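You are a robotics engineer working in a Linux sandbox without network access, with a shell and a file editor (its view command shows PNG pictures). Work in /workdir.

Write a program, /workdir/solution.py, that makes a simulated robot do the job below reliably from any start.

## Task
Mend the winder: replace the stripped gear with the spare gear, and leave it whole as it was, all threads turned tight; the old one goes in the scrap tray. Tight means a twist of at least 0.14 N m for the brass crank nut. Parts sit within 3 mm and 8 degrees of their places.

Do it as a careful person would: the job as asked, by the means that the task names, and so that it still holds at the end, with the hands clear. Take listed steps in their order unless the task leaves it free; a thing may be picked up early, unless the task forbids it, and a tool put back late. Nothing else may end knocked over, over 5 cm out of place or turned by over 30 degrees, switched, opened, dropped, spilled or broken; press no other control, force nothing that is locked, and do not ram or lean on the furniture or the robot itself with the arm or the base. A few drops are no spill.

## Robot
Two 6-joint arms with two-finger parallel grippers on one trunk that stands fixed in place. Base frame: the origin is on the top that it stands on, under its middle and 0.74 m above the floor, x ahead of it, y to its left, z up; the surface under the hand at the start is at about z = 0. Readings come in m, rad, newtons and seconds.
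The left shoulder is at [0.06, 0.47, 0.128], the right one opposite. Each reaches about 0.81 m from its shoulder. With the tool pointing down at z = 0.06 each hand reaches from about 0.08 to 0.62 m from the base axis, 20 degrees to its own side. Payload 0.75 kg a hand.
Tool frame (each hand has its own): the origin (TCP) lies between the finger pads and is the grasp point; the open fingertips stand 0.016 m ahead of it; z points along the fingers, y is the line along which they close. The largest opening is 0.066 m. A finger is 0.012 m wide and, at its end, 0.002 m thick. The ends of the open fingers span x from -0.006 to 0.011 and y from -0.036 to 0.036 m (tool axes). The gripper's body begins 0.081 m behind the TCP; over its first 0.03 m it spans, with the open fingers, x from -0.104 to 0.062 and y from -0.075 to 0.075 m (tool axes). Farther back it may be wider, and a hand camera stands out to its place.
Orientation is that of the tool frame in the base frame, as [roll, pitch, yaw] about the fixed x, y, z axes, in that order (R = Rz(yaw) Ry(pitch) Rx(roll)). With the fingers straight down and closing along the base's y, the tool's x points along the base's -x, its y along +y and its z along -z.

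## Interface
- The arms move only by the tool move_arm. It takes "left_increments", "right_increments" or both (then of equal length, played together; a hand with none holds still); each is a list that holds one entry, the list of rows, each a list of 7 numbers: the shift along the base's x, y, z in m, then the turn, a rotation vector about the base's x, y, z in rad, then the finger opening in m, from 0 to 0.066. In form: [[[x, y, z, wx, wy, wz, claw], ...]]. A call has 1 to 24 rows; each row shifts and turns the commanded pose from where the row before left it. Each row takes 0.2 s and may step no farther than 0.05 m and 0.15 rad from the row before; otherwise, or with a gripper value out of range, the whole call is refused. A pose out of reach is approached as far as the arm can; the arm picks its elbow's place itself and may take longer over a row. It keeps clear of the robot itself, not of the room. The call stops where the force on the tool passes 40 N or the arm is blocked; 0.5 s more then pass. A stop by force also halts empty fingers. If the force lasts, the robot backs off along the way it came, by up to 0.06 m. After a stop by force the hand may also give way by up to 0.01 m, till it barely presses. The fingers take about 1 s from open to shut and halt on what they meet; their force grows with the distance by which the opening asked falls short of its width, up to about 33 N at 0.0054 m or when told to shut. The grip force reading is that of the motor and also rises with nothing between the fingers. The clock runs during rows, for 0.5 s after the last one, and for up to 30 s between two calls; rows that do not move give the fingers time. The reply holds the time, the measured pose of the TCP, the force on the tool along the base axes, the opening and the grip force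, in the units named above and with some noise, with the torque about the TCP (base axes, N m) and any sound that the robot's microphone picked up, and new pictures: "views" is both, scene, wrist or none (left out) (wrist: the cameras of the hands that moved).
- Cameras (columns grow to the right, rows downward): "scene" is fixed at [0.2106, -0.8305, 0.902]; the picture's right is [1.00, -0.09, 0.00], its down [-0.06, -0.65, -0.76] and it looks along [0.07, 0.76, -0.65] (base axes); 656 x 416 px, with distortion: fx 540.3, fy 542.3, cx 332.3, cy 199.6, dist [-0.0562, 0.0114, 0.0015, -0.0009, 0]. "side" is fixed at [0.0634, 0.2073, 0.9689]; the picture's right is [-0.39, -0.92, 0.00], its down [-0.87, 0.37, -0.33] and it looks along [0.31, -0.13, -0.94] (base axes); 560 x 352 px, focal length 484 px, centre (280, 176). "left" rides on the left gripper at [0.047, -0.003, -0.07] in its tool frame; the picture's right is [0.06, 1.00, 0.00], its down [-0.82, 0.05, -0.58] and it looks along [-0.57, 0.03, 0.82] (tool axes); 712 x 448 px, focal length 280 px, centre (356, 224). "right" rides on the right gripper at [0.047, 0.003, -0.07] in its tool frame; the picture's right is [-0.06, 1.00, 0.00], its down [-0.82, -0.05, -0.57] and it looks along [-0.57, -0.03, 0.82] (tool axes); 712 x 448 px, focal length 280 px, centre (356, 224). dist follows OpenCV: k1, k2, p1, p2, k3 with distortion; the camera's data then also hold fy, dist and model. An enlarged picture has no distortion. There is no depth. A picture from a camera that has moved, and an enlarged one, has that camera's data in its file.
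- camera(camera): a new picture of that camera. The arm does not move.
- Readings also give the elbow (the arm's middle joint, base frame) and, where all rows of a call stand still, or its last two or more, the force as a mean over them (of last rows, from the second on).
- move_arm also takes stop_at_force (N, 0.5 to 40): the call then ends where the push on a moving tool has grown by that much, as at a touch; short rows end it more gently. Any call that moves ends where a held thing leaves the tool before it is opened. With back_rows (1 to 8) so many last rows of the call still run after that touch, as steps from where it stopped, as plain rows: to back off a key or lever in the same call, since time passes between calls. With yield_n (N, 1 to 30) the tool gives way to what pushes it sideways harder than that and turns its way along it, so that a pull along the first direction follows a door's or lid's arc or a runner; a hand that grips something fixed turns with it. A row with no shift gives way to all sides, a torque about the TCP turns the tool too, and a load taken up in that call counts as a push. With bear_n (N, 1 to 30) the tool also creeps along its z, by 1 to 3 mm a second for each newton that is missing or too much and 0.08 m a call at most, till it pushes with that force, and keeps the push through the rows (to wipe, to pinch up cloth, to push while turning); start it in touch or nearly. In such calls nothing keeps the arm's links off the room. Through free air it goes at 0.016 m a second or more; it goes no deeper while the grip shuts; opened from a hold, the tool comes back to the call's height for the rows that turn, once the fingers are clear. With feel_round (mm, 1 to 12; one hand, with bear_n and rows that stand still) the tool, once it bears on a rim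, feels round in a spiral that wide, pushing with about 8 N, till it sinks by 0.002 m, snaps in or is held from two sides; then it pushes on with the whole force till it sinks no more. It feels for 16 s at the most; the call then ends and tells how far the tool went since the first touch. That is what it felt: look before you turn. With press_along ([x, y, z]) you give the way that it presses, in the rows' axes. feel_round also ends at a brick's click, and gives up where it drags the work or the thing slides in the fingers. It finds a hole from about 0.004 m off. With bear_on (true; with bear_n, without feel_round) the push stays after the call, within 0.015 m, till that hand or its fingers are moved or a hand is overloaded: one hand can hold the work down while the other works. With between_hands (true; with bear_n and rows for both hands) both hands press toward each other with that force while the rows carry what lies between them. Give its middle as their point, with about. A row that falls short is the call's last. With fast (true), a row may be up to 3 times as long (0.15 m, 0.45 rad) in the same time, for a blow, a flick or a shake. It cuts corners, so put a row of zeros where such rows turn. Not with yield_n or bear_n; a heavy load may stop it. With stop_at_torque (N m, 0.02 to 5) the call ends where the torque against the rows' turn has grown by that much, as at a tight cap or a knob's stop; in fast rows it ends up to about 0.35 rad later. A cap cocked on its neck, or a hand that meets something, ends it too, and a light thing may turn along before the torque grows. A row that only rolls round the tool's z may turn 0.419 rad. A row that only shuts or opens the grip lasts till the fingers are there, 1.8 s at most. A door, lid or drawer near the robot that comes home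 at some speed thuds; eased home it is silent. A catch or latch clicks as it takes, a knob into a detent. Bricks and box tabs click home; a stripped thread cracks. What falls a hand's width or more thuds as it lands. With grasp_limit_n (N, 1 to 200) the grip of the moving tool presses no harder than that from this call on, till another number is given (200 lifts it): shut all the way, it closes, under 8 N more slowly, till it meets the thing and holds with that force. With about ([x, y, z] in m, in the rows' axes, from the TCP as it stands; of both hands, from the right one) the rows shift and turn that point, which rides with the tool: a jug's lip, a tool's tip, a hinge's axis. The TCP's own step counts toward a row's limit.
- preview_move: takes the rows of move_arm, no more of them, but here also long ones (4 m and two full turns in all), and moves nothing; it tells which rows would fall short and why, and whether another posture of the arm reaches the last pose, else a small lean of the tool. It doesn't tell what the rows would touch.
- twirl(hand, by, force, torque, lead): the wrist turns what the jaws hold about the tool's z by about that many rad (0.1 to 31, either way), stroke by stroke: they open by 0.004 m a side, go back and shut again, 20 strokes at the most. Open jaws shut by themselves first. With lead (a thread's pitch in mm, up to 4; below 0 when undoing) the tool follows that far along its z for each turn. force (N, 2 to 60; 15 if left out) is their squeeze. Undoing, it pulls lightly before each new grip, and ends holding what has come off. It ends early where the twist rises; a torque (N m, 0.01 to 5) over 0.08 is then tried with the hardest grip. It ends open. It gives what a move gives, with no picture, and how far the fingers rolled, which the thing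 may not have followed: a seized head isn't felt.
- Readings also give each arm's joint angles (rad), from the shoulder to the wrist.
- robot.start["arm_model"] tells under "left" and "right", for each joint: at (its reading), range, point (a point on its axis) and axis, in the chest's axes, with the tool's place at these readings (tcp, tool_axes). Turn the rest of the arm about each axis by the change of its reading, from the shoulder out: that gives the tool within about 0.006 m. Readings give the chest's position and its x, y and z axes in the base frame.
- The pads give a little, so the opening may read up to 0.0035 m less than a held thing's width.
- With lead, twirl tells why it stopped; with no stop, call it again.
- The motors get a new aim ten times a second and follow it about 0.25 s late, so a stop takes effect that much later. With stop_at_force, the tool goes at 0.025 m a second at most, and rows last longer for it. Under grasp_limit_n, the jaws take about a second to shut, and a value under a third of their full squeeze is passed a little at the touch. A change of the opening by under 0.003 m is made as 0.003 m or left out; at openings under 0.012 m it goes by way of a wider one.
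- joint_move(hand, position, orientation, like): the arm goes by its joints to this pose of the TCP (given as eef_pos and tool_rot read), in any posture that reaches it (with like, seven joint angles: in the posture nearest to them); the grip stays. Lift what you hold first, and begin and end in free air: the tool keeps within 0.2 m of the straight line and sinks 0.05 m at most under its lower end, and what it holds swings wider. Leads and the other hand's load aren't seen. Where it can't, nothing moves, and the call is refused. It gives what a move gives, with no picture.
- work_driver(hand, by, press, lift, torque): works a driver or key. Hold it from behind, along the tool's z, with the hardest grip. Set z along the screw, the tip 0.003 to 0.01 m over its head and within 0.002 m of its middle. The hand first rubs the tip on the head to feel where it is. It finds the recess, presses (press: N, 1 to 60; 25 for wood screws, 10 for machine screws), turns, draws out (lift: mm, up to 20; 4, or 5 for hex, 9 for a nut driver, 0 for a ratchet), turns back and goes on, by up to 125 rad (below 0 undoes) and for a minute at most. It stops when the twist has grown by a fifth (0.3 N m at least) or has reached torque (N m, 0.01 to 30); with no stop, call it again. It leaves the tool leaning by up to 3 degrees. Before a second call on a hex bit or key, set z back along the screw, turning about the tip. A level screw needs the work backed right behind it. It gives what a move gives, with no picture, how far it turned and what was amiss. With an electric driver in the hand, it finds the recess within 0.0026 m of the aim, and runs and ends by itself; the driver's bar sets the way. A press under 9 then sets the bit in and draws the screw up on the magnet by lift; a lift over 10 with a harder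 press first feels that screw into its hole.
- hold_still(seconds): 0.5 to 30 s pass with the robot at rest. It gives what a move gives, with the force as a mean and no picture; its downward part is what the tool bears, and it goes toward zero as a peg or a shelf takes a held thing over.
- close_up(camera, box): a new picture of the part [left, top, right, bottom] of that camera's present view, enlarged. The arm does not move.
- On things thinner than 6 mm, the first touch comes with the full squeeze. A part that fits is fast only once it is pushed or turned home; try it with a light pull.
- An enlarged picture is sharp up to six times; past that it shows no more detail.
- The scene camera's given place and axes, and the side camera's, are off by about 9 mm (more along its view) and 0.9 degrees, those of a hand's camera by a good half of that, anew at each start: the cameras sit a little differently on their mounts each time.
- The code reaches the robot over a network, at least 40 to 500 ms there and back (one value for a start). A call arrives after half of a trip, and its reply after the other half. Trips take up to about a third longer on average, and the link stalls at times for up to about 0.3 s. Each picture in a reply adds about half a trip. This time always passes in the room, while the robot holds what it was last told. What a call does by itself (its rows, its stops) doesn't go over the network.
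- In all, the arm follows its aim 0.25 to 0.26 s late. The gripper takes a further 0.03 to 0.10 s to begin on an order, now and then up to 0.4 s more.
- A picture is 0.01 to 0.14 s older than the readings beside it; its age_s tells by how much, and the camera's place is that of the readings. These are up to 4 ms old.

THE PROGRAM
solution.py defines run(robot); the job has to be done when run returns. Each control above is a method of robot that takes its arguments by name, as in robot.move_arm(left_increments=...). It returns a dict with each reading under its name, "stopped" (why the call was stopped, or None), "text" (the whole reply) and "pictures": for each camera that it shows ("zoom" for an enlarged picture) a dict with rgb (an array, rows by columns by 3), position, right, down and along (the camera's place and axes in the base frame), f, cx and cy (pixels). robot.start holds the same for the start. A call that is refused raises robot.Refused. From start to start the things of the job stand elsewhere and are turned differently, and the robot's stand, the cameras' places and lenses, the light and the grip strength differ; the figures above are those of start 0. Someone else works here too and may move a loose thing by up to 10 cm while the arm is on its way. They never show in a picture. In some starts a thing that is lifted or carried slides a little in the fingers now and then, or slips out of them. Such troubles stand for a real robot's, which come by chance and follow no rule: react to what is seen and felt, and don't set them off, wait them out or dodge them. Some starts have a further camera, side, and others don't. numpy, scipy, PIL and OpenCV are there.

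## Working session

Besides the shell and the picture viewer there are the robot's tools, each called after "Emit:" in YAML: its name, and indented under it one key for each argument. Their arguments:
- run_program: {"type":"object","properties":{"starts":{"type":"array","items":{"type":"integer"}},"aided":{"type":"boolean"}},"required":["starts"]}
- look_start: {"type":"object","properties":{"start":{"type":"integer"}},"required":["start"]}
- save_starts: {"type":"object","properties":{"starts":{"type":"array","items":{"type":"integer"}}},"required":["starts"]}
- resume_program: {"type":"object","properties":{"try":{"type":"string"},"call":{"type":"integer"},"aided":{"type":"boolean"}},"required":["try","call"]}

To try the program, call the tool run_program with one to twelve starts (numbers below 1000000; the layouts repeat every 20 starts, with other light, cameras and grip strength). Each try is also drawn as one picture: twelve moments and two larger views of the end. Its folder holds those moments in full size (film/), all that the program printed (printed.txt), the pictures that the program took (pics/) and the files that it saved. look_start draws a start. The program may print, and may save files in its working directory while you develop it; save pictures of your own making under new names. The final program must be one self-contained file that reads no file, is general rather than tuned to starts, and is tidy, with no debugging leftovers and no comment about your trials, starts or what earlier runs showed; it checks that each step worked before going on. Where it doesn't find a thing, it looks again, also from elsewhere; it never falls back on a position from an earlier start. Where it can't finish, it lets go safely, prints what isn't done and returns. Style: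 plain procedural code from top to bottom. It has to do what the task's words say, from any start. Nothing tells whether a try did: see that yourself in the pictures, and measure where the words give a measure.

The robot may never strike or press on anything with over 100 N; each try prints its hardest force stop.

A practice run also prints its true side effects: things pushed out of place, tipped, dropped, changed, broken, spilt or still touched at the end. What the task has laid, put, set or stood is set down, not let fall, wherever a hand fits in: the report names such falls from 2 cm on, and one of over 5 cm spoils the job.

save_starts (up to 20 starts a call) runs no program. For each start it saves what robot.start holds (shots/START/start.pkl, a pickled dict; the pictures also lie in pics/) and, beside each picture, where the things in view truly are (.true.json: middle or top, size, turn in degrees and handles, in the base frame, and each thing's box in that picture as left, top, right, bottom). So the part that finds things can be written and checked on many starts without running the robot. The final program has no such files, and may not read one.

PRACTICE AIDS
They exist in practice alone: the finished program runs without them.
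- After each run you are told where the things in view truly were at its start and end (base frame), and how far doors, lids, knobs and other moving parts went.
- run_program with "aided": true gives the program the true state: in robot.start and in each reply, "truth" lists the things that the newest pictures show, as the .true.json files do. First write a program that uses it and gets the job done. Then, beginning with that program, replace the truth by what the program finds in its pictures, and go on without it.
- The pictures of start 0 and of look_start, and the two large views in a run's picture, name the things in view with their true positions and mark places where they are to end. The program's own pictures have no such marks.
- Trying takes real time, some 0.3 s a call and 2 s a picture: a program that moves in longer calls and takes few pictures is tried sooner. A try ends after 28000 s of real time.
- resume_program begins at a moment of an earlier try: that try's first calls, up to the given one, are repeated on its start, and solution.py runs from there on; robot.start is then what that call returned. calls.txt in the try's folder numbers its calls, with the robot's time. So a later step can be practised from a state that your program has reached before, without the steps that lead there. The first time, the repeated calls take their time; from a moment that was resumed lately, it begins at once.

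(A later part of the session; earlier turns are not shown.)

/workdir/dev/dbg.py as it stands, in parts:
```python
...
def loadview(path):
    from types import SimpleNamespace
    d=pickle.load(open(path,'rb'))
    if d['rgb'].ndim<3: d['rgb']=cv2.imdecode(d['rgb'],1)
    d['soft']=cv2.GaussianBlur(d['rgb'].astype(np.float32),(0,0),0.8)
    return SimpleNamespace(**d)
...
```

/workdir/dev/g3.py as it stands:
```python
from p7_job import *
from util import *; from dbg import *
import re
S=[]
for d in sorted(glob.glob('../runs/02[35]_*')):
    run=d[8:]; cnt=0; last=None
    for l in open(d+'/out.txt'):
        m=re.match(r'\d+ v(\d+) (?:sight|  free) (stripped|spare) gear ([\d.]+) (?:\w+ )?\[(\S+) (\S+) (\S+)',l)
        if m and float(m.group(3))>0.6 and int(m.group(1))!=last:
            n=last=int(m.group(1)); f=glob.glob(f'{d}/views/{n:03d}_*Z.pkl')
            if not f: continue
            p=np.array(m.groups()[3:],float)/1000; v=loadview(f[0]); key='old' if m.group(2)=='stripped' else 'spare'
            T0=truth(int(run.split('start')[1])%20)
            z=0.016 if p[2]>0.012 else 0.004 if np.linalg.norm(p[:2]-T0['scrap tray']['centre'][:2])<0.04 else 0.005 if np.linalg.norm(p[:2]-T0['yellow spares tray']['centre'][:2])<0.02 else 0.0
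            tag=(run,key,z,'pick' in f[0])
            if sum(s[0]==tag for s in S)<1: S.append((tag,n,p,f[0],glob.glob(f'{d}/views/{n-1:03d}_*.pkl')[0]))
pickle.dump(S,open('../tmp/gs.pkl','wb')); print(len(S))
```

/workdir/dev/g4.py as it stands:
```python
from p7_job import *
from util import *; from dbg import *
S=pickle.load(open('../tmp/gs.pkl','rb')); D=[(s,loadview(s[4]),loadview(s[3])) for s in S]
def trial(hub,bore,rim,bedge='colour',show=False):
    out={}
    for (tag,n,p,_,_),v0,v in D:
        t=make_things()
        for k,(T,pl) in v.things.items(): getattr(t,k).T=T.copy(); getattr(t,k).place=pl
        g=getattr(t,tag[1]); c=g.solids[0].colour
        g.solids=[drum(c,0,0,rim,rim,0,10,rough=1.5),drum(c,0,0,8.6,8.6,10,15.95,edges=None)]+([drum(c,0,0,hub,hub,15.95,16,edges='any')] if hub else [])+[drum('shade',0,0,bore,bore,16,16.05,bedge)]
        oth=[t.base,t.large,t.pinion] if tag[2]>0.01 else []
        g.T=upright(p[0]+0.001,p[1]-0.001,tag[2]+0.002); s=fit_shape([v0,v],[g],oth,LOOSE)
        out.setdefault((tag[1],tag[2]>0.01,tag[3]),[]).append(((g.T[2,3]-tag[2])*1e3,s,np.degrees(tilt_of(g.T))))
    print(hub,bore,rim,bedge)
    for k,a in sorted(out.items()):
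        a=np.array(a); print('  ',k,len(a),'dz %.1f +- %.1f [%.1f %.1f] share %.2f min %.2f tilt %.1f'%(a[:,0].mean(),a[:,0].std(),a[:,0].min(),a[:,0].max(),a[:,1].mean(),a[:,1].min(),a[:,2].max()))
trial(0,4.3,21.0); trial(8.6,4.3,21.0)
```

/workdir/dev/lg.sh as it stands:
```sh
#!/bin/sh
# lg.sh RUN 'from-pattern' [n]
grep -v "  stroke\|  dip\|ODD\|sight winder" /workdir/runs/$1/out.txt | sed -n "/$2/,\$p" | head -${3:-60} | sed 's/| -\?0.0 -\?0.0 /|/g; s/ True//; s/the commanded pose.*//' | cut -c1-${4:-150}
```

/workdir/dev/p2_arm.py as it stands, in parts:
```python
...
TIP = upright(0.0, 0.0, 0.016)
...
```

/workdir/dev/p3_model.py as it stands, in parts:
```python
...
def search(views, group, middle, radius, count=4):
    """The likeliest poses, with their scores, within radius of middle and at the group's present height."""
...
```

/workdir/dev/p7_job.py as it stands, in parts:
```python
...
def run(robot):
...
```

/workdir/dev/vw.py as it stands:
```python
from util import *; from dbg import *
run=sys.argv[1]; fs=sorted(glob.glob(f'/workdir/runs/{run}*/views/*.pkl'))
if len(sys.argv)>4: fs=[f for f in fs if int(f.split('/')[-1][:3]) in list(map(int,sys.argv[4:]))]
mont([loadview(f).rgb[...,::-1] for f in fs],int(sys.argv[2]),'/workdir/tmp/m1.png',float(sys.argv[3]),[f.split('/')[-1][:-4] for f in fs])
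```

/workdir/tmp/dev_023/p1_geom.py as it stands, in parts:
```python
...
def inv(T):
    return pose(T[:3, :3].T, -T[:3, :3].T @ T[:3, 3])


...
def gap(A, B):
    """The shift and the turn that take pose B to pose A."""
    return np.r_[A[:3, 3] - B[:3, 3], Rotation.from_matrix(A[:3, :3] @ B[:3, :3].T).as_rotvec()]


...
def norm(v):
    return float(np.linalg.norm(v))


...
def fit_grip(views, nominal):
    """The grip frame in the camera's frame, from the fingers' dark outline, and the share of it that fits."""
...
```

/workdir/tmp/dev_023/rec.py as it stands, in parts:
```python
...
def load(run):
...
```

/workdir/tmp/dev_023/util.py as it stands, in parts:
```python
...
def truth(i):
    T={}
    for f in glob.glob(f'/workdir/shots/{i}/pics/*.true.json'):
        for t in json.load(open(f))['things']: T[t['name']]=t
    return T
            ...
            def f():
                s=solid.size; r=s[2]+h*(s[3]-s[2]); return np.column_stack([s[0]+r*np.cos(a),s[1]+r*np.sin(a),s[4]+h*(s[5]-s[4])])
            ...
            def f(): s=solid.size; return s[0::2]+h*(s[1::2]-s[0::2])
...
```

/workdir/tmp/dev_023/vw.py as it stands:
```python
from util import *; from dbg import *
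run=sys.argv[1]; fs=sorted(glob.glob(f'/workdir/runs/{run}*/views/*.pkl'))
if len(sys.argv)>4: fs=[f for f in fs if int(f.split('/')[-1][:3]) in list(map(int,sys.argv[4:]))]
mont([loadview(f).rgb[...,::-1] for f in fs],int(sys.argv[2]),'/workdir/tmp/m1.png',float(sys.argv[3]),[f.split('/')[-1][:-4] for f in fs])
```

```bash
cd /workdir/dev && python3 - <<'E'
s=open('g3.py').read()
s=s.replace("""            z=0.016 if p[2]>0.012 else 0.004 if np.linalg.norm(p[:2]-T0['scrap tray']['centre'][:2])<0.04 else 0.005 if np.linalg.norm(p[:2]-T0['yellow spares tray']['centre'][:2])<0.02 else 0.0""",
"""            th=v.things; sp0=[np.array(re.findall(r'-?[\\d.]+',x.split('[')[1])[:2],float)/1000 for x in open(d+'/out.txt') if 'found spare' in x][0]
            z=0.016 if p[2]>0.012 else 0.004 if np.linalg.norm(p[:2]-th['scrap'][0][:2,3])<0.04 else 0.005 if np.linalg.norm(p[:2]-sp0)<0.01 else 0.0""")
s=s.replace("            T0=truth(int(run.split('start')[1])%20)\n","")
open('g3.py','w').write(s)
E
python3 g3.py && time python3 g4.py; head -40 ../runs/025_start12/out.txt | cut -c1-170
```

```text
91
0 4.3 21.0 colour
   ('old', False, False) 19 dz -0.3 +- 0.6 [-1.2 0.8] share 0.93 min 0.84 tilt 0.8
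   ('old', False, True) 8 dz 0.6 +- 0.5 [0.0 1.4] share 0.95 min 0.92 tilt 0.6
   ('old', True, False) 11 dz 0.7 +- 0.5 [-0.5 1.3] share 0.84 min 0.74 tilt 0.7
   ('old', True, True) 11 dz 1.2 +- 0.6 [0.2 2.0] share 0.78 min 0.69 tilt 0.6
   ('spare', False, False) 16 dz 0.6 +- 1.1 [-0.4 4.6] share 0.94 min 0.92 tilt 0.6
   ('spare', False, True) 15 dz 0.9 +- 1.2 [0.1 5.2] share 0.93 min 0.89 tilt 0.9
   ('spare', True, False) 8 dz 0.7 +- 0.5 [0.0 1.4] share 0.92 min 0.91 tilt 0.3
   ('spare', True, True) 3 dz 0.8 +- 0.7 [-0.2 1.3] share 0.85 min 0.85 tilt 0.5
8.6 4.3 21.0 colour
   ('old', False, False) 19 dz -0.2 +- 2.0 [-2.9 3.3] share 0.89 min 0.82 tilt 0.9
   ('old', False, True) 8 dz -0.6 +- 0.5 [-1.4 0.1] share 0.89 min 0.86 tilt 0.9
   ('old', True, False) 11 dz 1.0 +- 1.5 [-1.0 3.1] share 0.80 min 0.72 tilt 1.1
   ('old', True, True) 11 dz 1.7 +- 1.4 [-0.9 2.9] share 0.75 min 0.66 tilt 1.5
   ('spare', False, False) 16 dz 0.8 +- 1.6 [-2.0 3.2] share 0.89 min 0.85 tilt 0.9
   ('spare', False, True) 15 dz -0.5 +- 1.4 [-1.7 4.3] share 0.92 min 0.89 tilt 1.8
   ('spare', True, False) 8 dz 1.6 +- 1.1 [-0.7 2.8] share 0.88 min 0.85 tilt 0.8
   ('spare', True, True) 3 dz 1.4 +- 0.6 [0.5 1.9] share 0.85 min 0.80 tilt 1.2
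22 v8 found winder 0.85 [322.3 101.0 -0.0 | 0.0 -0.0 -96.3]
22 v8 found scrap tray 0.74 [406.5 -123.7 -0.0 | -0.0 -0.0 -82.7]
22 v8 found spare gear 0.81 [263.1 -134.6 5.0 | -0.0 -0.0 -0.0]
22 v8 found blue tray 0.94 [330.7 440.3 0.0 | -0.0 0.0 98.8]
22 v8 == take the nut off sim 43 wall 87
29 v10 sight winder 0.94 True [322.4 101.2 -0.0 | -0.0 -0.0 -96.2] d [0.1 0.3 -0.0 | 0.0 0.0 0.1]
29 v10 sight nut 0.86 True [317.4 51.6 69.3 | 0.0 0.0 -96.2] d [0.4 0.1 0.5 | 0.0 -0.0 -0.0]
32 v10   settled 1 [-0.3 -0.3 -0.6 | 0.2 -0.1 -0.1]
34 v12 sight winder 0.86 True [322.4 101.3 -0.0 | -0.0 -0.0 -96.3] d [0.0 0.0 0.0 | -0.0 0.0 -0.1]
34 v12 sight nut 0.9 True [317.2 51.5 68.5 | 0.0 0.0 -96.3] d [-0.1 -0.1 -0.8 | 0.0 -0.0 0.0]
34 v12   settled 0 [-0.3 -0.1 0.5 | 0.2 -0.1 0.0]
36 v12   stroke 0.45 -0.19 28.4 -1.042 False
39 v12   stroke 0.45 -0.05 28.4 -1.034 False
42 v14 sight winder 0.86 True [322.0 101.3 0.0 | -0.0 -0.0 -96.5] d [-0.4 0.0 0.0 | -0.0 0.0 -0.3]
42 v14 sight nut 0.9 True [316.5 51.5 68.7 | 0.0 0.0 -96.5] d [-0.1 -0.1 0.2 | 0.0 -0.0 0.0]
43 v14   settled 1 [-0.4 -0.4 0.9 | 0.5 -0.2 0.1]
45 v14   stroke 1.62 0.0 28.1 0.125 False
48 v14   stroke 1.62 -0.05 28.1 0.127 False
51 v14   stroke 1.62 -0.01 28.4 0.127 False
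54 v14   stroke 1.62 -0.02 28.4 0.137 False
57 v14   stroke 1.62 -0.06 28.4 0.128 False
60 v16 sight winder 0.83 True [321.7 101.2 0.0 | -0.0 -0.0 -96.7] d [-0.3 -0.1 0.0 | -0.0 0.0 -0.2]
60 v16 sight nut 0.92 True [316.7 51.9 71.4 | 0.0 0.0 -96.7] d [0.7 0.5 2.7 | -0.0 0.0 0.0]
60 v16 nut height 2.61
61 v16   settled 1 [-0.1 0.4 -0.5 | 0.1 0.1 0.0]
63 v16   stroke 1.62 -0.04 28.1 0.119 False
66 v16   stroke 1.62 -0.05 28.1 0.118 False
69 v16   stroke 1.62 -0.05 28.1 0.12 False
72 v16   stroke 1.62 0.0 28.4 0.117 False
75 v16   stroke 1.62 -0.04 28.4 0.125 False
78 v18 sight winder 0.81 True [321.6 101.0 0.0 | -0.0 -0.0 -96.7] d [-0.1 -0.1 0.0 | -0.0 0.0 0.0]
78 v18 sight nut 0.93 True [316.8 51.7 73.0 | 0.0 0.0 -96.7] d [0.1 -0.1 1.6 | -0.0 0.0 -0.0]
78 v18 nut height 4.21
79 v18   settled 1 [0.5 -0.2 -0.4 | -0.0 -0.2 0.1]
81 v18   stroke 1.62 -0.07 28.4 0.12 False
84 v18   stroke 1.62 0.01 28.4 0.12 False
87 v18   stroke 1.62 0.03 28.4 0.121 False
90 v18   stroke 1.62 -0.05 28.4 0.119 False
93 v18   stroke 1.62 -0.02 28.4 0.116 False
96 v20 sight winder 0.81 True [321.4 101.1 0.0 | -0.0 -0.0 -96.7] d [-0.2 0.1 0.0 | -0.0 -0.0 -0.1]
real	0m13.171s
user	0m12.806s
sys	0m0.544s
```

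```bash
cd /workdir && dev/lg.sh 025_start12 '== put the stripped' 70 230
```

```text
222 v46 == put the stripped gear in the scrap tray sim 390 wall 568
227 v48   free stripped gear 0.68 [322.1 109.6 19.4 | -0.2 0.2 -96.7]
227 v48 sight stripped gear 0.68 [322.1 109.6 19.4 | -0.2 0.2 -96.7] d [0.1 1.7 3.4 | 0.2 0.1 0.0]
231 v48   settled 2 [-0.0 -0.2 -0.2 | -0.0 0.2 0.1]
232 v48 width stripped gear 16.8
234 v50   free stripped gear 0.72 [322.1 109.7 19.1 | -0.1 0.4 -96.8]
234 v50 in fingers stripped gear 0.72 [-0.0 0.1 -0.3 | 0.2 -0.1 -0.1]
234 v50 hold stripped gear [1.9 -0.0 11.6 | -179.8 -0.3 -179.8]
235 v50 lifted stripped gear [-0.2 -0.8 34.1 | 0.1 0.2 -0.1] 16.8
240 v52 check_hold stripped gear 0.71 0.75 [-0.6 0.0 0.7 | -0.1 -0.8 0.0]
241 v52 set_down stripped gear [110.0 -80.0 0.0 |-90.0] 2.7
242 v52  stands 2.6
251 v54   free stripped gear 0.95 [109.8 -82.9 0.3 | 0.3 0.2 -90.2]
251 v54 sight stripped gear 0.89 [109.8 -82.8 0.0 |-90.2] d [-0.1 -1.6 0.0 |-0.0]
255 v54 MISHAP the right arm was stopped: stopped in row 4 (right hand): the force on the tool passed its limit at 46 N (the readings are from after the stop); 
261 v56   free stripped gear 0.91 [114.8 -82.2 0.6 | 0.3 0.2 -90.2]
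261 v56 sight stripped gear 0.91 [114.8 -82.1 0.0 |-90.2] d [5.1 0.8 -0.0 |0.0]
266 v56 MISHAP the right arm was stopped: stopped in row 4 (right hand): the force on the tool passed its limit at 40 N (the readings are from after the stop); 
272 v58   free stripped gear 0.94 [118.8 -82.8 -0.7 | -0.1 0.2 -90.1]
272 v58 sight stripped gear 0.85 [118.9 -83.2 0.0 |-90.1] d [4.1 -1.1 0.0 |0.0]
277 v58 MISHAP the right arm was stopped: stopped in row 4 (right hand): the force on the tool passed its limit at 40 N (the readings are from after the stop); 
283 v60   free stripped gear 0.92 [124.4 -80.1 -1.2 | -0.1 0.3 -90.2]
283 v60 sight stripped gear 0.83 [124.4 -80.6 0.0 |-90.2] d [5.5 2.5 -0.0 |-0.0]
288 v60 MISHAP the right arm was stopped: stopped in row 4 (right hand): the force on the tool passed its limit at 40 N (the readings are from after the stop); 
294 v62   free stripped gear 0.91 [129.5 -77.1 -0.9 | -0.2 0.4 -90.2]
294 v62 sight stripped gear 0.83 [129.6 -77.6 0.0 |-90.2] d [5.1 3.1 -0.0 |-0.0]
299 v62 MISHAP the right arm was stopped: stopped in row 4 (right hand): the force on the tool passed its limit at 44 N (the readings are from after the stop); 
305 v64   free stripped gear 0.91 [135.0 -72.7 -1.2 | -0.1 0.4 -90.2]
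305 v64 sight stripped gear 0.83 [135.0 -73.2 0.0 |-90.2] d [5.5 4.3 0.0 |-0.0]
310 v64 MISHAP the right arm was stopped: stopped in row 4 (right hand): the force on the tool passed its limit at 40 N (the readings are from after the stop); 
316 v66   free stripped gear 0.95 [136.3 -70.4 -0.5 | -0.4 0.4 -90.3]
316 v66 sight stripped gear 0.87 [136.5 -70.7 0.0 |-90.3] d [1.4 2.5 -0.0 |-0.0]
322 v66 MISHAP the right arm was stopped: stopped in row 4 (right hand): the force on the tool passed its limit at 40 N (the readings are from after the stop); 
322 v66 FAILED it has gone wrong too often Traceback (most recent call last):
  File "solution.py", line 1592, in run
    persist(shop, *steps[0][1:])
    ~~~~~~~^^^^^^^^^^^^^^^^^^^^^
  File "solution.py", line 1404, in persist
    raise Failed('it has gone wrong too often')
<run_path>.Failed: it has gone wrong too often

327 v66 END sim 570 wall 788
```

```bash
cd /workdir/dev && cat > g5.py <<'E'
from p7_job import *
from util import *; from dbg import *
import rec
L=rec.load('025_start12')
for i in range(249,258):
    e=L[i]; print(i,{k:(v if not isinstance(v,list) else len(v[0])) for k,v in e[1].items()} if isinstance(e,tuple) else e.keys())
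E
cat rec.py; python3 g5.py 2>&1 | tail -12; python3 vw.py 025_start12 2 0.8 53 55 && echo ok
```

```text
import pickle, numpy as np, os, dbg
class Rec:
    """wraps robot; logs every call and reply (without rgb) to log.pkl"""
    def __init__(s, robot, n=0):
        s._r=robot; s.start=robot.start; s.Refused=robot.Refused; s.n=n; s.t=robot.start.get('time_s',0)
        s._f=open('log.pkl','wb'); s._dump('start',{},robot.start); dbg.ROBOT[0]=s
    def _dump(s,name,kw,r):
        d=dict(r); s.t=r.get('time_s',s.t)
        d['pictures']={c:{k:v for k,v in p.items() if k!='rgb'} for c,p in (r.get('pictures') or {}).items()}
        pickle.dump((s.n,name,kw,d),s._f); s._f.flush()
        odd={k:v for k,v in d.items() if not k.startswith(('left','right','chest')) and k not in('text','time_s','pictures','arm_model','stops so far','wall') and v}
        if odd and name!='start': dbg.note('ODD',odd)
    def __getattr__(s,name):
        f=getattr(s._r,name)
        def g(**kw):
            s.n+=1
            t=dbg.time.time(); r=f(**kw); r['wall']=dbg.time.time()-t; s._dump(name,kw,r); return r
        return g
def load(run):
    import glob
    out=[]
    with open(glob.glob(f'/workdir/runs/{run}*/log.pkl')[0],'rb') as f:
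        while True:
            try: out.append(pickle.load(f))
            except EOFError: break
    return out
Traceback (most recent call last):
  File "/workdir/dev/g5.py", line 6, in <module>
    e=L[i]; print(i,{k:(v if not isinstance(v,list) else len(v[0])) for k,v in e[1].items()} if isinstance(e,tuple) else e.keys())
                                                                               ^^^^^^^^^^
AttributeError: 'str' object has no attribute 'items'
ok
```

```bash
cd /workdir/dev && cat > calls.py <<'E'
import sys,rec,numpy as np
np.set_printoptions(precision=3,suppress=True,linewidth=200)
L=rec.load(sys.argv[1]); a,b=int(sys.argv[2]),int(sys.argv[3]); h=sys.argv[4]
for n,name,kw,r in L:
    if a<=n<=b:
        rows=kw.get(h+'_increments')
        if h+'_eef_pos' not in r: print(n,name); continue
        print(n,name,len(rows[0]) if rows else '-', (np.array(rows[0])[:,:3].sum(0)*1e3).round(1) if rows else '', 'pos',(np.array(r[h+'_eef_pos'])*1e3).round(1),'F',r[h+'_wrist_force'],'w',r[h+'_grip_width'],'q',np.array(r[h+'_joint angles'])[[0,1,3,4,5,6]],(r['stopped'] or '')[:40])
E
python3 calls.py 025_start12 246 268 right
```

```text
246 move_arm -  pos [ 253.1 -448.1  257.3] F [-0.4, -0.5, 0.4] w 0.0661 q [ 0.136 -0.511  1.957 -0.024  1.74   0.176] 
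247 move_arm 3 [ 2.7  0.1 29.5] pos [ 255.3 -448.1  284.9] F [-8.4, 0.5, -9.3] w 0.029 q [ 0.136 -0.485  1.843 -0.024  1.831  0.173] 
248 move_arm 15 [-137.6  365.6    6.7] pos [119.5 -81.1 285.1] F [-0.6, -3.9, -4.1] w 0.029 q [ 1.431  0.176  1.152 -0.024  1.859  0.426] 
249 move_arm 15 [  -0.9    5.2 -224.1] pos [115.6 -80.1  62.9] F [-0.5, -2.2, -1.8] w 0.029 q [ 1.436  0.265  1.789 -0.017  1.127  0.417] 
250 move_arm 1 [0. 0. 0.] pos [115.7 -80.1  63. ] F [-0.5, -2.4, -1.2] w 0.029 q [ 1.436  0.265  1.789 -0.017  1.127  0.417] 
251 close_up
252 move_arm 3 [ -0.3  -2.9 -21.4] pos [116.  -81.   50.3] F [-0.6, 2.6, 6.0] w 0.029 q [ 1.438  0.283  1.81  -0.021  1.091  0.422] 
253 move_arm 8 [ -0.2   3.7 -23.2] pos [116.4 -78.2  26.5] F [-0.6, 2.3, 13.4] w 0.0293 q [ 1.438  0.325  1.836 -0.024  1.007  0.424] 
254 move_arm 4 [ 0.  -1.5 -5.3] pos [116.4 -78.1  26.5] F [-0.8, 2.3, 19.3] w 0.0293 q [ 1.438  0.325  1.838 -0.024  1.005  0.422] 
255 move_arm 4 [-0.4 -2.9 -7.7] pos [116.6 -78.   26.6] F [-0.7, -4.4, -0.3] w 0.029 q [ 1.438  0.323  1.841 -0.024  1.     0.426] stopped in row 4 (right hand): the force
256 move_arm 2 [0. 0. 0.] pos [116.1 -77.8  26.7] F [0.7, -1.7, 0.5] w 0.0409 q [ 1.44   0.323  1.84  -0.026  1.     0.426] 
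257 move_arm 9 [ 0.2  2.8 54.8] pos [117.1 -74.1  77.9] F [0.8, 11.9, -0.1] w 0.0409 q [ 1.44   0.241  1.77  -0.026  1.136  0.426] 
258 move_arm 4 [ 0.2 -5.2  3.2] pos [116.7 -80.3  80. ] F [0.2, 4.2, -0.9] w 0.029 q [ 1.436  0.241  1.763 -0.023  1.18   0.419] 
259 move_arm 4 [ -0.2   0.  -17.3] pos [116.9 -79.8  65.6] F [-0.6, -5.1, -2.5] w 0.029 q [ 1.436  0.258  1.789 -0.023  1.129  0.419] 
260 move_arm 1 [0. 0. 0.] pos [117.  -79.8  65.7] F [-0.2, -4.7, -2.7] w 0.029 q [ 1.436  0.258  1.789 -0.023  1.129  0.419] 
261 close_up
262 move_arm 3 [  5.9  -2.5 -22.8] pos [122.2 -79.7  51.7] F [-0.9, 1.9, 5.9] w 0.029 q [ 1.424  0.284  1.803 -0.026  1.091  0.407] 
263 move_arm 8 [ -0.8   3.8 -23.2] pos [122.1 -77.7  26.4] F [0.3, -2.8, 8.2] w 0.0293 q [ 1.424  0.328  1.833 -0.024  1.009  0.412] 
264 move_arm 4 [-0.8 -1.3 -5.4] pos [122.1 -77.6  26.5] F [0.3, -2.7, 14.5] w 0.0293 q [ 1.424  0.325  1.838 -0.024  0.998  0.41 ] 
265 move_arm 4 [-0.6 -1.7 -7.8] pos [122.1 -77.5  26.5] F [0.3, -5.3, 24.0] w 0.0293 q [ 1.422  0.325  1.838 -0.019  1.     0.401] 
266 move_arm 4 [-0.2 -2.2 -7.5] pos [122.2 -77.4  26.5] F [-0.3, -1.5, 1.9] w 0.029 q [ 1.422  0.325  1.838 -0.019  1.     0.403] stopped in row 4 (right hand): the force
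267 move_arm 2 [0. 0. 0.] pos [121.2 -77.2  26.5] F [0.3, -1.1, 0.8] w 0.0409 q [ 1.424  0.325  1.836 -0.019  1.     0.403] 
268 move_arm 9 [-0.2  2.8 54.8] pos [122.9 -74.2  77.5] F [0.8, 5.3, -0.5] w 0.0409 q [ 1.422  0.243  1.768 -0.023  1.133  0.407] 
```

View /workdir/tmp/m1.png

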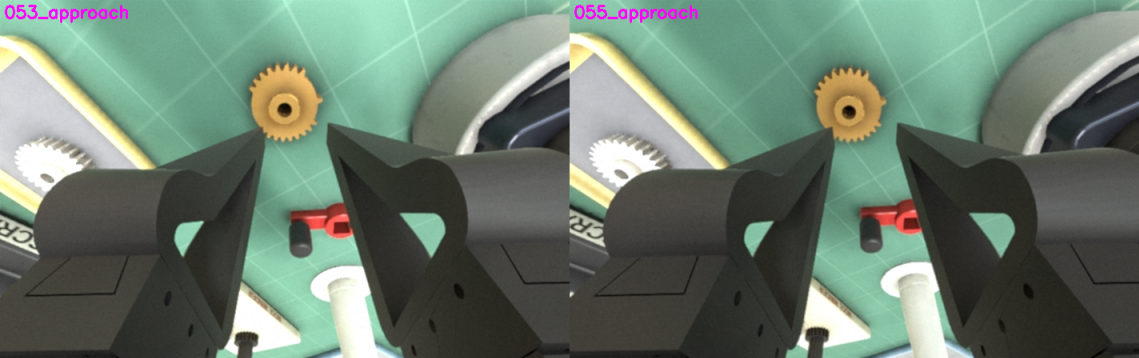

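```bash
cd /workdir/dev && cat > g6.py <<'E'
from p7_job import *
from util import *; from dbg import *
import rec
for run in sys.argv[1:]:
    d=f'../runs/{run}'; shop,_=pickle.load(open(sorted(glob.glob(d+'/s*[0-9].pkl'))[0],'rb'))
    fs=sorted(glob.glob(d+'/views/*.pkl'))
    for arm in shop.arms:
        nominal=inv(arm.mount)@TIP
        vs=[v for v in (loadview(f) for f in fs[:70] if 'Z' not in f[-6:] and ('survey' in f or 'approach' in f)) if np.allclose(v.grip,arm.grip)]
        print(run,arm.name,'used',mm(gap(arm.grip,nominal)))
        for v in vs[:7]:
            g,s=fit_grip([v],nominal); print('    ',round(v.opening,3),mm(gap(g,nominal)),round(s,2))
        g,s=fit_grip(vs[:6],nominal); print('  all',mm(gap(g,nominal)),round(s,2))
E
time python3 g6.py 025_start12 025_start6
```

```text
025_start12 left used [-0.4 -2.8 1.8 | 0.3 0.4 0.0]
     0.066 [-0.4 -2.8 1.9 | 0.3 0.4 0.0] 1.0
     0.066 [-0.4 -2.7 1.8 | 0.2 0.3 0.0] 0.96
     0.066 [-0.4 -2.8 1.8 | 0.4 0.3 0.0] 1.0
     0.066 [-0.4 -2.7 1.8 | 0.3 0.4 0.0] 0.99
     0.038 [-0.5 -2.7 1.8 | 0.3 0.3 0.1] 0.91
     0.041 [-0.5 -2.7 1.9 | 0.3 0.2 0.1] 0.91
     0.05 [-0.5 -2.7 1.7 | 0.3 0.4 0.1] 1.0
  all [-0.5 -2.8 1.8 | 0.4 0.7 0.1] 0.96
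025_start12 right used [1.3 -3.1 -2.2 | 0.2 0.3 -0.8]
     0.066 [4.8 -6.6 7.8 | 0.1 0.5 0.2] 0.93
     0.066 [4.8 -6.4 7.4 | 0.1 0.3 0.2] 0.96
     0.066 [4.8 -6.5 7.7 | 0.1 0.5 0.2] 0.87
     0.066 [4.8 -6.6 7.8 | 0.1 0.3 0.2] 0.91
     0.029 [4.8 -6.4 7.2 | 0.2 0.4 0.1] 0.97
     0.029 [4.8 -6.4 7.3 | 0.2 0.4 0.2] 1.0
     0.029 [4.8 -6.5 7.5 | 0.3 0.3 0.2] 0.87
  all [4.8 -6.5 7.6 | 0.2 0.4 0.2] 0.94
025_start6 left used [0.1 -0.3 5.8 | -0.3 0.1 0.3]
     0.066 [0.1 -0.4 5.9 | -0.3 0.1 0.3] 0.96
     0.066 [0.2 -0.4 5.8 | -0.2 0.0 0.3] 0.98
     0.066 [0.2 -0.3 5.8 | -0.2 -0.0 0.3] 0.94
     0.066 [0.2 -0.3 5.8 | -0.3 0.0 0.3] 1.0
     0.038 [0.2 -0.4 6.1 | -0.1 0.0 0.4] 0.74
     0.038 [0.1 -0.3 5.7 | -0.2 0.0 0.3] 0.99
     0.05 [0.2 -0.4 6.0 | -0.2 0.0 0.3] 1.0
  all [0.2 -0.3 5.8 | -0.3 0.1 0.3] 0.94
025_start6 right used [-2.4 -1.4 10.1 | -0.4 -0.2 0.0]
     0.066 [-2.4 -1.4 10.0 | -0.4 -0.1 -0.0] 0.99
     0.066 [-2.4 -1.4 10.1 | -0.4 -0.1 0.0] 0.99
     0.066 [-2.4 -1.5 10.1 | -0.4 -0.1 0.0] 0.77
     0.066 [-2.4 -1.4 10.1 | -0.5 -0.1 0.0] 0.86
     0.029 [-2.4 -1.4 10.1 | -0.3 -0.0 -0.1] 1.0
     0.029 [-2.4 -1.3 9.7 | -0.3 -0.0 -0.1] 1.0
  all [-2.4 -1.4 10.0 | -0.5 -0.2 -0.0] 0.93
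real	0m14.220s
user	0m14.348s
sys	0m0.068s
```

View /workdir/shots/12/pics/000_right.png

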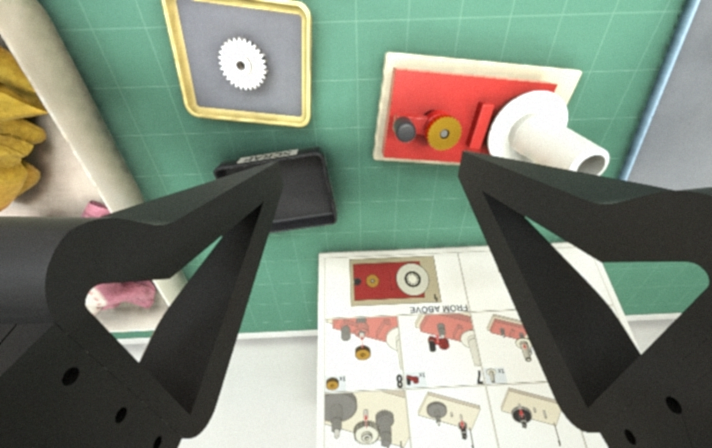

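```bash
cd /workdir && grep -H "MISHAP" runs/02[345]*/out.txt | grep -v start12 | sed 's/runs.//; s/.out.txt//; s/(the readings.*//' | cut -c1-200; dev/lg.sh 025_start4 '== take the crank' 30 200
```

```text
023_start0:515 v124 MISHAP the left arm was stopped: stopped in row 5 (left hand): the held thing left the tool; the commanded pose is now the measured one
023_start0:526 v128 MISHAP the winder was not where it had been
023_start14:299 v67 MISHAP the spare gear is not on its seat
023_start14:364 v85 MISHAP the spare gear is not on its seat
023_start14:425 v99 MISHAP the spare gear is not on its seat
023_start14:434 v101 MISHAP the fingers have missed the spare gear
023_start14:444 v103 MISHAP the fingers have missed the spare gear
023_start14:481 v115 MISHAP the spare gear is not on its seat
023_start2:261 v63 MISHAP the scrap tray was not where it had been
023_start2:333 v84 MISHAP the spare gear is not on its seat
023_start2:347 v88 MISHAP the left arm was stopped: stopped in row 4 (left hand): the held thing left the tool; the commanded pose is now the measured one
023_start7:262 v66 MISHAP the cover was not where it had been
025_start11:331 v78 MISHAP the cover is not where it was
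025_start15:249 v57 MISHAP the spare gear is not where it was
025_start4:172 v33 MISHAP the left arm was stopped: stopped in row 11 (left hand): the held thing left the tool; the commanded pose is now the measured one
025_start5:230 v50 MISHAP the left arm was stopped: stopped in row 4 (left hand): the held thing left the tool; the commanded pose is now the measured one
025_start5:274 v60 MISHAP the fingers have missed the stripped gear
025_start5:283 v62 MISHAP the fingers have missed the stripped gear
025_start5:295 v64 MISHAP the fingers have missed the stripped gear
025_start5:305 v66 MISHAP the fingers have missed the stripped gear
025_start5:317 v70 MISHAP the right arm was stopped: stopped in row 2 (right hand): the held thing left the tool; the commanded pose is now the measured one
025_start5:402 v97 MISHAP the spare gear is not on its seat
025_start6:307 v69 MISHAP the left arm was stopped: stopped in row 2 (left hand): the held thing left the tool; the commanded pose is now the measured one
025_start6:313 v71 MISHAP the spare gear is not where it was
025_start6:334 v75 MISHAP the fingers have missed the spare gear
025_start6:339 v77 MISHAP the spare gear is not where it was
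025_start6:359 v81 MISHAP the left arm was stopped: stopped in row 2 (left hand): the held thing left the tool; the commanded pose is now the measured one
025_start6:370 v83 MISHAP the fingers have missed the spare gear
025_start6:382 v87 MISHAP the left arm was stopped: stopped in row 4 (left hand): the held thing left the tool; the commanded pose is now the measured one
025_start9:296 v69 MISHAP the fingers have missed the spare gear
025_start9:307 v71 MISHAP the fingers have missed the spare gear
025_start9:318 v73 MISHAP the fingers have missed the spare gear
025_start9:327 v75 MISHAP the fingers have missed the spare gear
025_start9:336 v77 MISHAP the fingers have missed the spare gear
025_start9:348 v79 MISHAP the left arm was stopped: stopped in row 2 (left hand): the held thing left the tool; the commanded pose is now the measured one
025_start9:361 v81 MISHAP the fingers have missed the spare gear
157 v29 == take the crank off sim 228 wall 363
161 v31   free crank 0.97 [366.0 41.0 51.8 | 0.2 2.3 -103.6]
161 v31 sight crank 0.79 [365.8 40.5 52.3 |-103.7] d [-0.4 -0.6 -0.0 |0.2]
168 v31   settled 5 [-0.4 0.7 -0.1 | 0.3 -0.1 -0.1]
169 v31 width crank 25.8
171 v33   free crank 0.97 [365.6 41.4 52.9 | 0.2 2.6 -103.5]
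171 v33 in fingers crank 0.76 [-0.3 0.6 -0.0 |0.0]
171 v33 hold crank [1.8 -0.0 6.8 | 179.9 0.1 180.0]
172 v33 MISHAP the left arm was stopped: stopped in row 11 (left hand): the held thing left the tool; 
180 v35   free crank 0.32 [385.3 -68.4 -0.1 | -0.0 -0.1 157.7]
180 v35   free crank 0.38 [382.2 -61.1 16.2 | -0.1 -0.2 154.3]
180 v35   free crank 0.29 [350.5 -31.0 52.5 | 0.1 -0.0 89.7]
180 v35   free crank 0.37 [380.1 -56.6 26.1 | -0.1 -0.2 151.3]
180 v35   free crank 0.29 [378.8 -50.9 36.0 | -0.0 -0.2 151.9]
180 v35   free crank 0.28 [384.0 -67.5 4.8 | -0.0 -0.1 149.1]
180 v35 look_for crank 0.14 [365.5 41.1 86.3 | -0.1 -0.1 -103.9] [(0.32, '[385.3 -68.3 -0.0 |158.0]'), (0.38, '[382.0 -61.7 16.0 |153.7]'), (0.28, '[350.7 -30.8 52.3 |89.9]'), (0.35, '[380.2 -56.9 26.
202 v43   free crank 0.3 [516.5 152.0 0.4 | 0.2 -0.3 47.1]
202 v43   free crank 0.25 [357.9 132.1 16.2 | -0.2 0.0 79.4]
202 v43   free crank 0.26 [544.5 32.8 52.4 | 0.2 0.0 -89.1]
202 v43   free crank 0.24 [517.1 195.5 25.9 | 0.1 0.2 -84.3]
202 v43   free crank 0.36 [517.5 176.2 38.9 | -0.0 -0.2 36.0]
202 v43   free crank 0.26 [521.8 151.9 6.1 | -0.5 0.3 84.9]
202 v43 look_for crank 0.5 [365.5 41.1 86.3 | -0.1 -0.1 -103.9] [(0.29, '[516.7 152.0 0.0 |47.5]'), (0.24, '[358.0 132.3 16.0 |79.2]'), (0.25, '[544.5 32.8 52.3 |-89.1]'), (0.24, '[517.2 195.7 26.0 |-
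226 v51   free crank 0.33 [515.9 151.7 0.8 | -0.3 -0.1 44.1]
226 v51   free crank 0.27 [357.7 130.9 16.1 |78.6]
226 v51   free crank 0.26 [544.6 32.5 52.5 | 0.2 0.1 -88.5]
226 v51   free crank 0.36 [526.8 158.6 26.8 | 0.5 -0.2 84.6]
226 v51   free crank 0.31 [520.8 177.5 36.3 | -0.0 -0.5 36.0]
226 v51   free crank 0.23 [529.8 191.0 6.2 | -0.1 -0.3 -87.5]
226 v51 look_for crank 0.5 [365.5 41.1 86.3 | -0.1 -0.1 -103.9] [(0.3, '[516.6 151.5 0.0 |43.7]'), (0.26, '[357.7 130.9 16.0 |78.7]'), (0.26, '[544.6 32.5 52.3 |-88.7]'), (0.34, '[527.5 158.1 26.0 |84
```

```bash
cd /workdir && ls runs/025_start4 runs/025_start4/film; cat runs/025_start4/printed.txt | head; grep -c . runs/025_start4/calls.txt
```

```text
runs/025_start4:
calls.txt
film
film.png
log.pkl
out.txt
pics
printed.txt
s157.pkl
s23.pkl
solution.py
stat.pkl
views

runs/025_start4/film:
00_0s.png
01_18s.png
02_55s.png
03_77s.png
04_100s.png
05_119s.png
06_149s.png
07_175s.png
08_218s.png
09_258s.png
10_342s.png
11_399s.png
the left arm was stopped: stopped in row 11 (left hand): the held thing left the tool; the commanded pose is now the measured one; trying again
Stopping, because the crank cannot be found. Not done: take the crank off, take the cone off, take the cover off, put the stripped gear in the scrap tray, fit the spare gear, fit the cover, fit the cone, fit the crank, fit the nut, tighten the nut.
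229
```

```bash
cd /workdir/dev && python3 calls.py 025_start4 169 175 left; python3 vw.py 025_start4 2 0.8 32 34 35 36; dev=1; ./lg.sh 023_start0 '^50[0-9] ' 22 170
```

```text
169 move_arm 2 [0. 0. 0.] pos [364.6  37.8  73.3] F [-0.2, 0.8, -0.4] w 0.0258 q [ 0.969  0.668  1.082 -0.033  1.386 -0.885] 
170 move_arm 1 [0. 0. 0.] pos [364.6  37.8  73.4] F [-0.8, -0.4, -0.9] w 0.0258 q [ 0.969  0.668  1.082 -0.033  1.386 -0.885] 
171 close_up
172 move_arm 11 [-0.4  1.2 36.1] pos [364.4  37.5 107.4] F [1.1, -2.0, -0.2] w 0.0 q [ 0.969  0.648  1.005 -0.03   1.484 -0.892] stopped in row 11 (left hand): the held 
173 move_arm 2 [0. 0. 0.] pos [364.8  37.9 107.3] F [7.7, -9.4, 3.0] w 0.0119 q [ 0.969  0.648  1.005 -0.033  1.484 -0.892] 
174 move_arm 9 [ 0.6  0.2 61.2] pos [365.   36.2 165.2] F [2.5, -4.2, 0.8] w 0.0119 q [ 0.97   0.639  0.829 -0.035  1.648 -0.894] 
175 move_arm 5 [-4.7  2.8 96.5] pos [362.7  37.2 248.4] F [0.1, 1.0, -5.3] w 0.0119 q [ 0.976  0.59   0.634 -0.04   1.77  -0.897] 
```

View /workdir/tmp/m1.png

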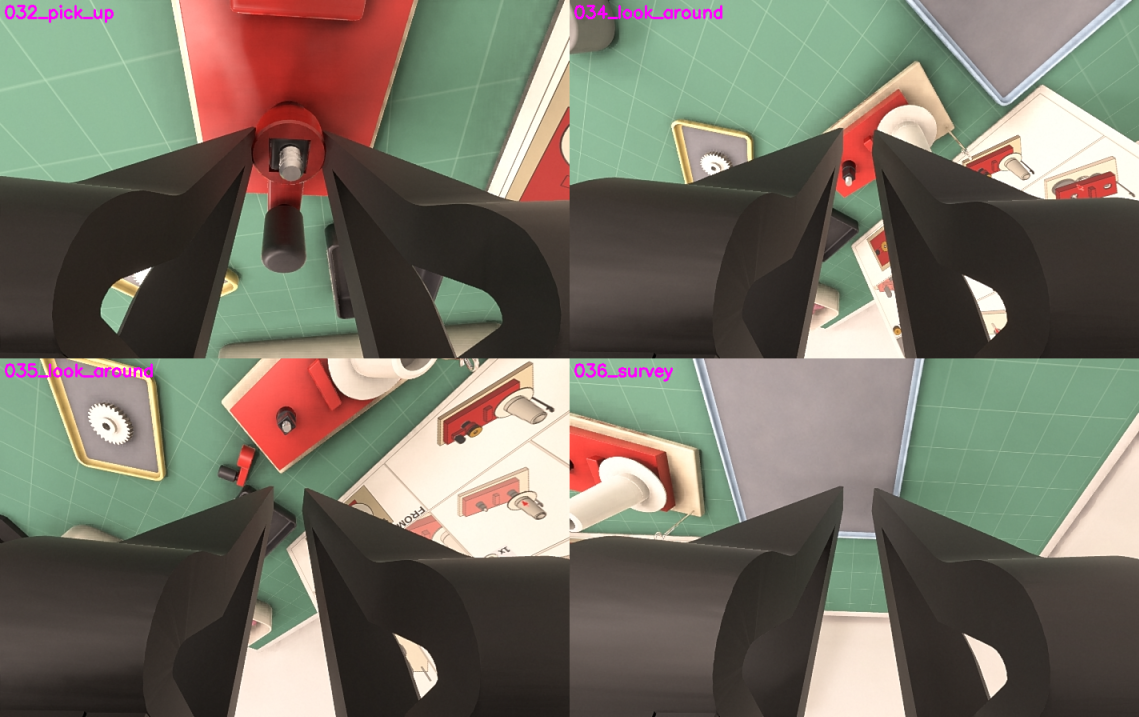

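```bash
cd /workdir/dev && grep -v "  stroke\|  dip\|ODD" ../runs/023_start0/out.txt | awk '$1>=470 && $1<=530' | cut -c1-170; python3 calls.py 023_start0 510 517 left;  python3 - <<'E'
import rec
L=rec.load('025_start4')
print(L[172][3]['text'][:1500]); print({k:v for k,v in L[172][3].items() if 'sound' in k or 'hear' in k})
print(list(L[172][3].keys()))
E
```

```text
471 v120 sight winder 0.8 True [353.1 109.6 0.0 | -0.0 -0.0 -68.8] d [0.1 -0.0 -0.0 | 0.0 -0.0 -0.0]
471 v120 sight nut 0.93 True [370.8 63.4 73.6 | -0.0 -0.0 -68.9] d [0.0 0.0 -1.5 | -0.0 0.0 -0.0]
471 v120 nut height 5.01
485 v122 sight winder 0.8 True [353.0 109.7 0.0 | 0.0 -0.0 -68.8] d [-0.1 0.0 0.0 | 0.0 -0.0 0.0]
485 v122 sight nut 0.91 True [370.7 63.4 72.0 | -0.0 -0.0 -68.8] d [0.0 0.0 -1.6 | -0.0 0.0 -0.0]
485 v122 nut height 3.39
498 v124 sight winder 0.76 True [353.1 109.6 0.0 | 0.0 -0.0 -68.8] d [0.0 -0.1 0.0 | 0.0 -0.0 0.0]
498 v124 sight nut 0.93 True [370.8 63.3 70.1 | -0.0 -0.0 -68.8] d [0.1 -0.0 -1.9 | 0.0 0.0 -0.0]
498 v124 nut height 1.5
515 v124 MISHAP the left arm was stopped: stopped in row 5 (left hand): the held thing left the tool; the commanded pose is now the measured one
521 v126 sight winder 0.29 True [356.4 111.9 0.0 | 0.0 -0.0 -71.0] d [3.3 2.3 -0.0 | -0.0 0.0 -2.2]
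526 v128 look_for winder 0.15 0.91 [353.1 109.6 0.0 | 0.0 -0.0 -68.8] [361.3 98.5 -0.5 | -0.0 0.0 -71.5]
526 v128 MISHAP the winder was not where it had been
530 v130 sight winder 0.9 True [361.5 98.8 -0.5 | -0.0 0.0 -71.6] d [0.3 0.4 -0.0 | 0.0 0.0 -0.1]
530 v130 sight nut 0.93 True [376.9 51.7 69.7 | 0.0 -0.0 -71.6] d [-0.2 -0.0 0.1 | -0.0 -0.0 -0.0]
510 move_arm 5 [0. 0. 0.] pos [376.   64.5  89.4] F [-2.7, 1.9, -4.0] w 0.0383 q [ 0.922  0.627  1.103 -0.031  1.445  0.536] 
511 move_arm 5 [0. 0. 0.] pos [374.6  64.   89.3] F [-2.3, 1.2, 0.1] w 0.0281 q [ 0.922  0.627  1.103 -0.026  1.447 -1.061] 
512 move_arm 5 [0. 0. 0.] pos [376.3  64.7  89.2] F [4.1, -6.3, -1.0] w 0.0382 q [ 0.92   0.627  1.103 -0.031  1.443  0.538] 
513 move_arm 5 [0. 0. 0.] pos [383.4  72.5  89.7] F [5.7, 0.9, 0.1] w 0.0178 q [ 0.904  0.625  1.105 -0.042  1.452 -1.058] 
514 move_arm 5 [0. 0. 0.] pos [376.1  64.6  89.8] F [3.3, -4.6, 0.2] w 0.0382 q [ 0.922  0.625  1.103 -0.031  1.443  0.538] 
515 move_arm 5 [0. 0. 0.] pos [382.   72.5  91.1] F [-3.4, 4.5, -2.8] w 0.0 q [ 0.906  0.623  1.103 -0.042  1.457 -0.942] stopped in row 5 (left hand): the held t
516 move_arm 2 [0. 0. 0.] pos [382.1  72.5  91.3] F [-5.3, 7.1, -3.2] w 0.0121 q [ 0.906  0.623  1.103 -0.042  1.457 -0.941] 
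517 move_arm 9 [ 0.8 -0.8 60.4] pos [382.8  69.9 145.3] F [-5.5, 6.7, -7.3] w 0.0121 q [ 0.906  0.602  0.958 -0.038  1.606 -0.939] 
time_s: 249.7
left_eef_pos: [0.3644, 0.0375, 0.1074]
left_tool_rot: [3.117, -0.019, 1.279]
left_wrist_force: [1.1, -2.0, -0.2]
left_moment: [0.08, -0.14, 0.03]
left_grip_width: 0.0
left_grasp_force: 19.2
left_joint angles: [0.969, 0.648, 0.0, 1.005, -0.03, 1.484, -0.892]
left_elbow: [0.1889, 0.2821, 0.331]
right_eef_pos: [0.2496, -0.4499, 0.2669]
right_tool_rot: [-3.131, 0.014, -3.056]
right_wrist_force: [0.0, 0.0, -0.3]
right_moment: [0.0, 0.01, 0.0]
right_grip_width: 0.066
right_grasp_force: 0.0
right_joint angles: [0.117, -0.555, 0.0, 1.951, -0.01, 1.733, 0.03]
right_elbow: [-0.0471, -0.4832, 0.4141]
left joints allow a turn about the tool's z of: [2.094, -3.84]
chest position: [0.0, 0.0001, 0.1279]
chest axes: [[1.0, 0.0, 0.0], [0.0, 1.0, 0.0], [0.0, 0.0, 1.0]]
stopped in row 11 (left hand): the held thing left the tool; the commanded pose is now the measured one
{}
['stopped', 'text', 'time_s', 'left_eef_pos', 'left_tool_rot', 'left_wrist_force', 'left_moment', 'left_grip_width', 'left_grasp_force', 'left_joint angles', 'left_elbow', 'right_eef_pos', 'right_tool_rot', 'right_wrist_force', 'right_moment', 'right_grip_width', 'right_grasp_force', 'right_joint angles', 'right_elbow', "left joints allow a turn about the tool's z of", 'chest position', 'chest axes', 'stopped in row 11 (left hand)', 'pictures', 'wall']
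```

```bash
cd /workdir/dev && cat build.py && grep -h "check_hold" ../runs/02[345]*/out.txt | awk '{print}' | python3 -c "
import sys,re
for l in sys.stdin:
    m=re.search(r'\[(\S+) (\S+) (\S+) \| (\S+) (\S+) (\S+)\]',l); v=[float(x) for x in m.groups()]
    if max(map(abs,v[:3]))>1.6 or max(map(abs,v[3:]))>3: print(l.strip())
" | head -40; grep -h "check_hold" ../runs/02[345]*/out.txt | wc -l
```

```text
"""build.py final | dev [checkpoint.pkl [steps]] : writes ../solution.py"""
import sys,glob,re
mode=sys.argv[1]; out=''
for f in sorted(glob.glob('/workdir/dev/p[1-9]_*.py')):
    if 'old' in f: continue
    t=open(f).read(); out+=t.split('#---8<---\n')[1] if '#---8<---' in t else t
    out+='\n'
out=out.rstrip()+'\n'
if mode=='final':
    out=''.join(l for l in out.splitlines(True) if '#DEV' not in l)
else:
    out="import sys; sys.path.insert(0,'/workdir/dev')\nfrom dbg import note,keep,mm,checkpoint,restore,stat\nimport dbg,rec,traceback\n"+out
    if len(sys.argv)>2 and sys.argv[2].endswith('.py'):
        out+=open(sys.argv[2]).read()
    elif len(sys.argv)>2:
        n=int(re.search(r's(\d+)\.pkl',sys.argv[2]).group(1)); count=int(sys.argv[3]) if len(sys.argv)>3 else 99
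        out+=f'''
def run(robot):
    robot=rec.Rec(robot,{n}); shop,first=restore(robot,{sys.argv[2]!r})
    steps=steps_of(shop); k=[s[0] for s in steps].index(first)
    for name,*step in steps[k:k+{count}]:
        checkpoint(shop,name); persist(shop,*step)
    checkpoint(shop,'end')
    if {count}==99:
        for arm in shop.arms: withdraw(shop,arm)
'''
    else:
        out+='''
_run=run
def run(robot):
    robot=rec.Rec(robot); _run(robot); note('END',f'sim {robot.t:.0f} wall {dbg.time.time()-dbg.T0:.0f}')
'''
open('/workdir/solution.py','w').write(out); print(len(out.splitlines()),'lines')
151 v34 check_hold crank 0.59 0.96 True [1.6 -0.3 -1.4 | -0.3 6.5 -0.4]
319 v78 check_hold cover 0.01 0.93 True [1.6 -0.2 5.8 | -0.2 1.2 0.1]
392 v100 check_hold crank 0.55 0.84 True [0.9 -0.1 0.3 | -0.0 4.0 0.2]
409 v95 check_hold spare gear 0.75 0.83 True [1.3 0.1 0.7 | 0.1 6.9 -0.0]
469 v111 check_hold spare gear 0.63 0.85 True [1.9 0.1 0.8 | 0.1 10.2 -0.0]
142 v32 check_hold crank 0.46 0.89 True [2.2 -0.2 -1.1 | 0.2 9.8 -0.3]
185 v42 check_hold cover 0.34 0.72 True [0.1 0.1 4.7 | -0.2 0.1 -0.1]
220 v46 check_hold cover 0.33 0.94 True [-0.0 0.1 3.0 | -0.3 0.5 0.2]
241 v52 check_hold stripped gear 0.82 0.8 True [1.0 -0.0 -1.7 | -0.3 -0.1 -0.0]
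266 v59 check_hold stripped gear 0.95 0.87 True [0.8 0.1 -1.9 | 0.4 -1.0 0.1]
288 v67 check_hold spare gear 0.93 0.94 True [1.0 0.2 -2.0 | 0.1 -0.2 0.1]
313 v73 check_hold spare gear 0.63 0.7 True [-1.4 0.0 0.6 | -0.1 -4.0 -0.0]
148 v29 check_hold nut 0.88 0.87 False [1.2 -0.0 -1.7 | -0.1 1.4 -0.0]
255 v58 check_hold stripped gear 0.91 0.83 True [1.2 -0.1 -2.1 | -0.2 -0.7 -0.0]
364 v87 check_hold spare gear 0.94 0.92 True [1.1 0.1 -2.0 | 0.0 -0.2 0.0]
398 v95 check_hold spare gear 0.84 0.86 True [1.1 -0.0 -1.9 | -0.1 -0.3 -0.0]
421 v103 check_hold spare gear 0.62 0.72 True [-2.2 -0.1 0.4 | 0.1 -7.2 -0.0]
466 v112 check_hold cover 0.33 0.73 True [0.0 0.1 5.0 | -0.2 -0.0 -0.1]
483 v114 check_hold cover 0.18 0.88 True [-1.4 0.4 -0.7 | -0.3 -4.1 0.0]
578 v147 check_hold nut 0.94 0.92 True [1.4 -0.1 -1.9 | -0.1 0.7 -0.0]
243 v52 check_hold stripped gear 0.89 0.78 True [1.5 -0.0 -2.1 | -0.0 0.5 -0.0]
292 v67 check_hold spare gear 0.71 0.9 True [1.7 0.1 0.6 | 0.1 0.8 0.0]
312 v69 check_hold spare gear 0.65 0.73 True [-1.2 0.0 0.1 | -0.2 -3.2 -0.0]
319 v71 check_hold spare gear 0.76 0.71 True [1.0 0.0 -1.7 | -0.1 0.7 0.0]
235 v52 check_hold stripped gear 0.89 0.8 True [1.2 -0.2 -2.1 | -0.1 -1.3 -0.0]
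281 v67 check_hold spare gear 0.95 0.92 True [1.1 0.1 -1.7 | 0.2 -0.2 0.0]
152
```

```bash
cd /workdir && cp solution.py tmp/sol_025.py && cat > solution.py <<'E'
import sys; sys.path.insert(0,'/workdir/dev')
import rec, numpy as np
def run(robot):
    L=rec.load('025_start4'); rows=L[172][2]['left_increments'][0]
    for a,b in ((0,5),(5,6),(6,7),(7,8),(8,9),(9,11)):
        r=robot.move_arm(left_increments=[rows[a:b]],views='wrist')
        print(b,r['time_s'],r['left_eef_pos'],r['left_wrist_force'],r['left_grip_width'],r['left_grasp_force'],r['stopped'])
E
```

```text
(no output)
```

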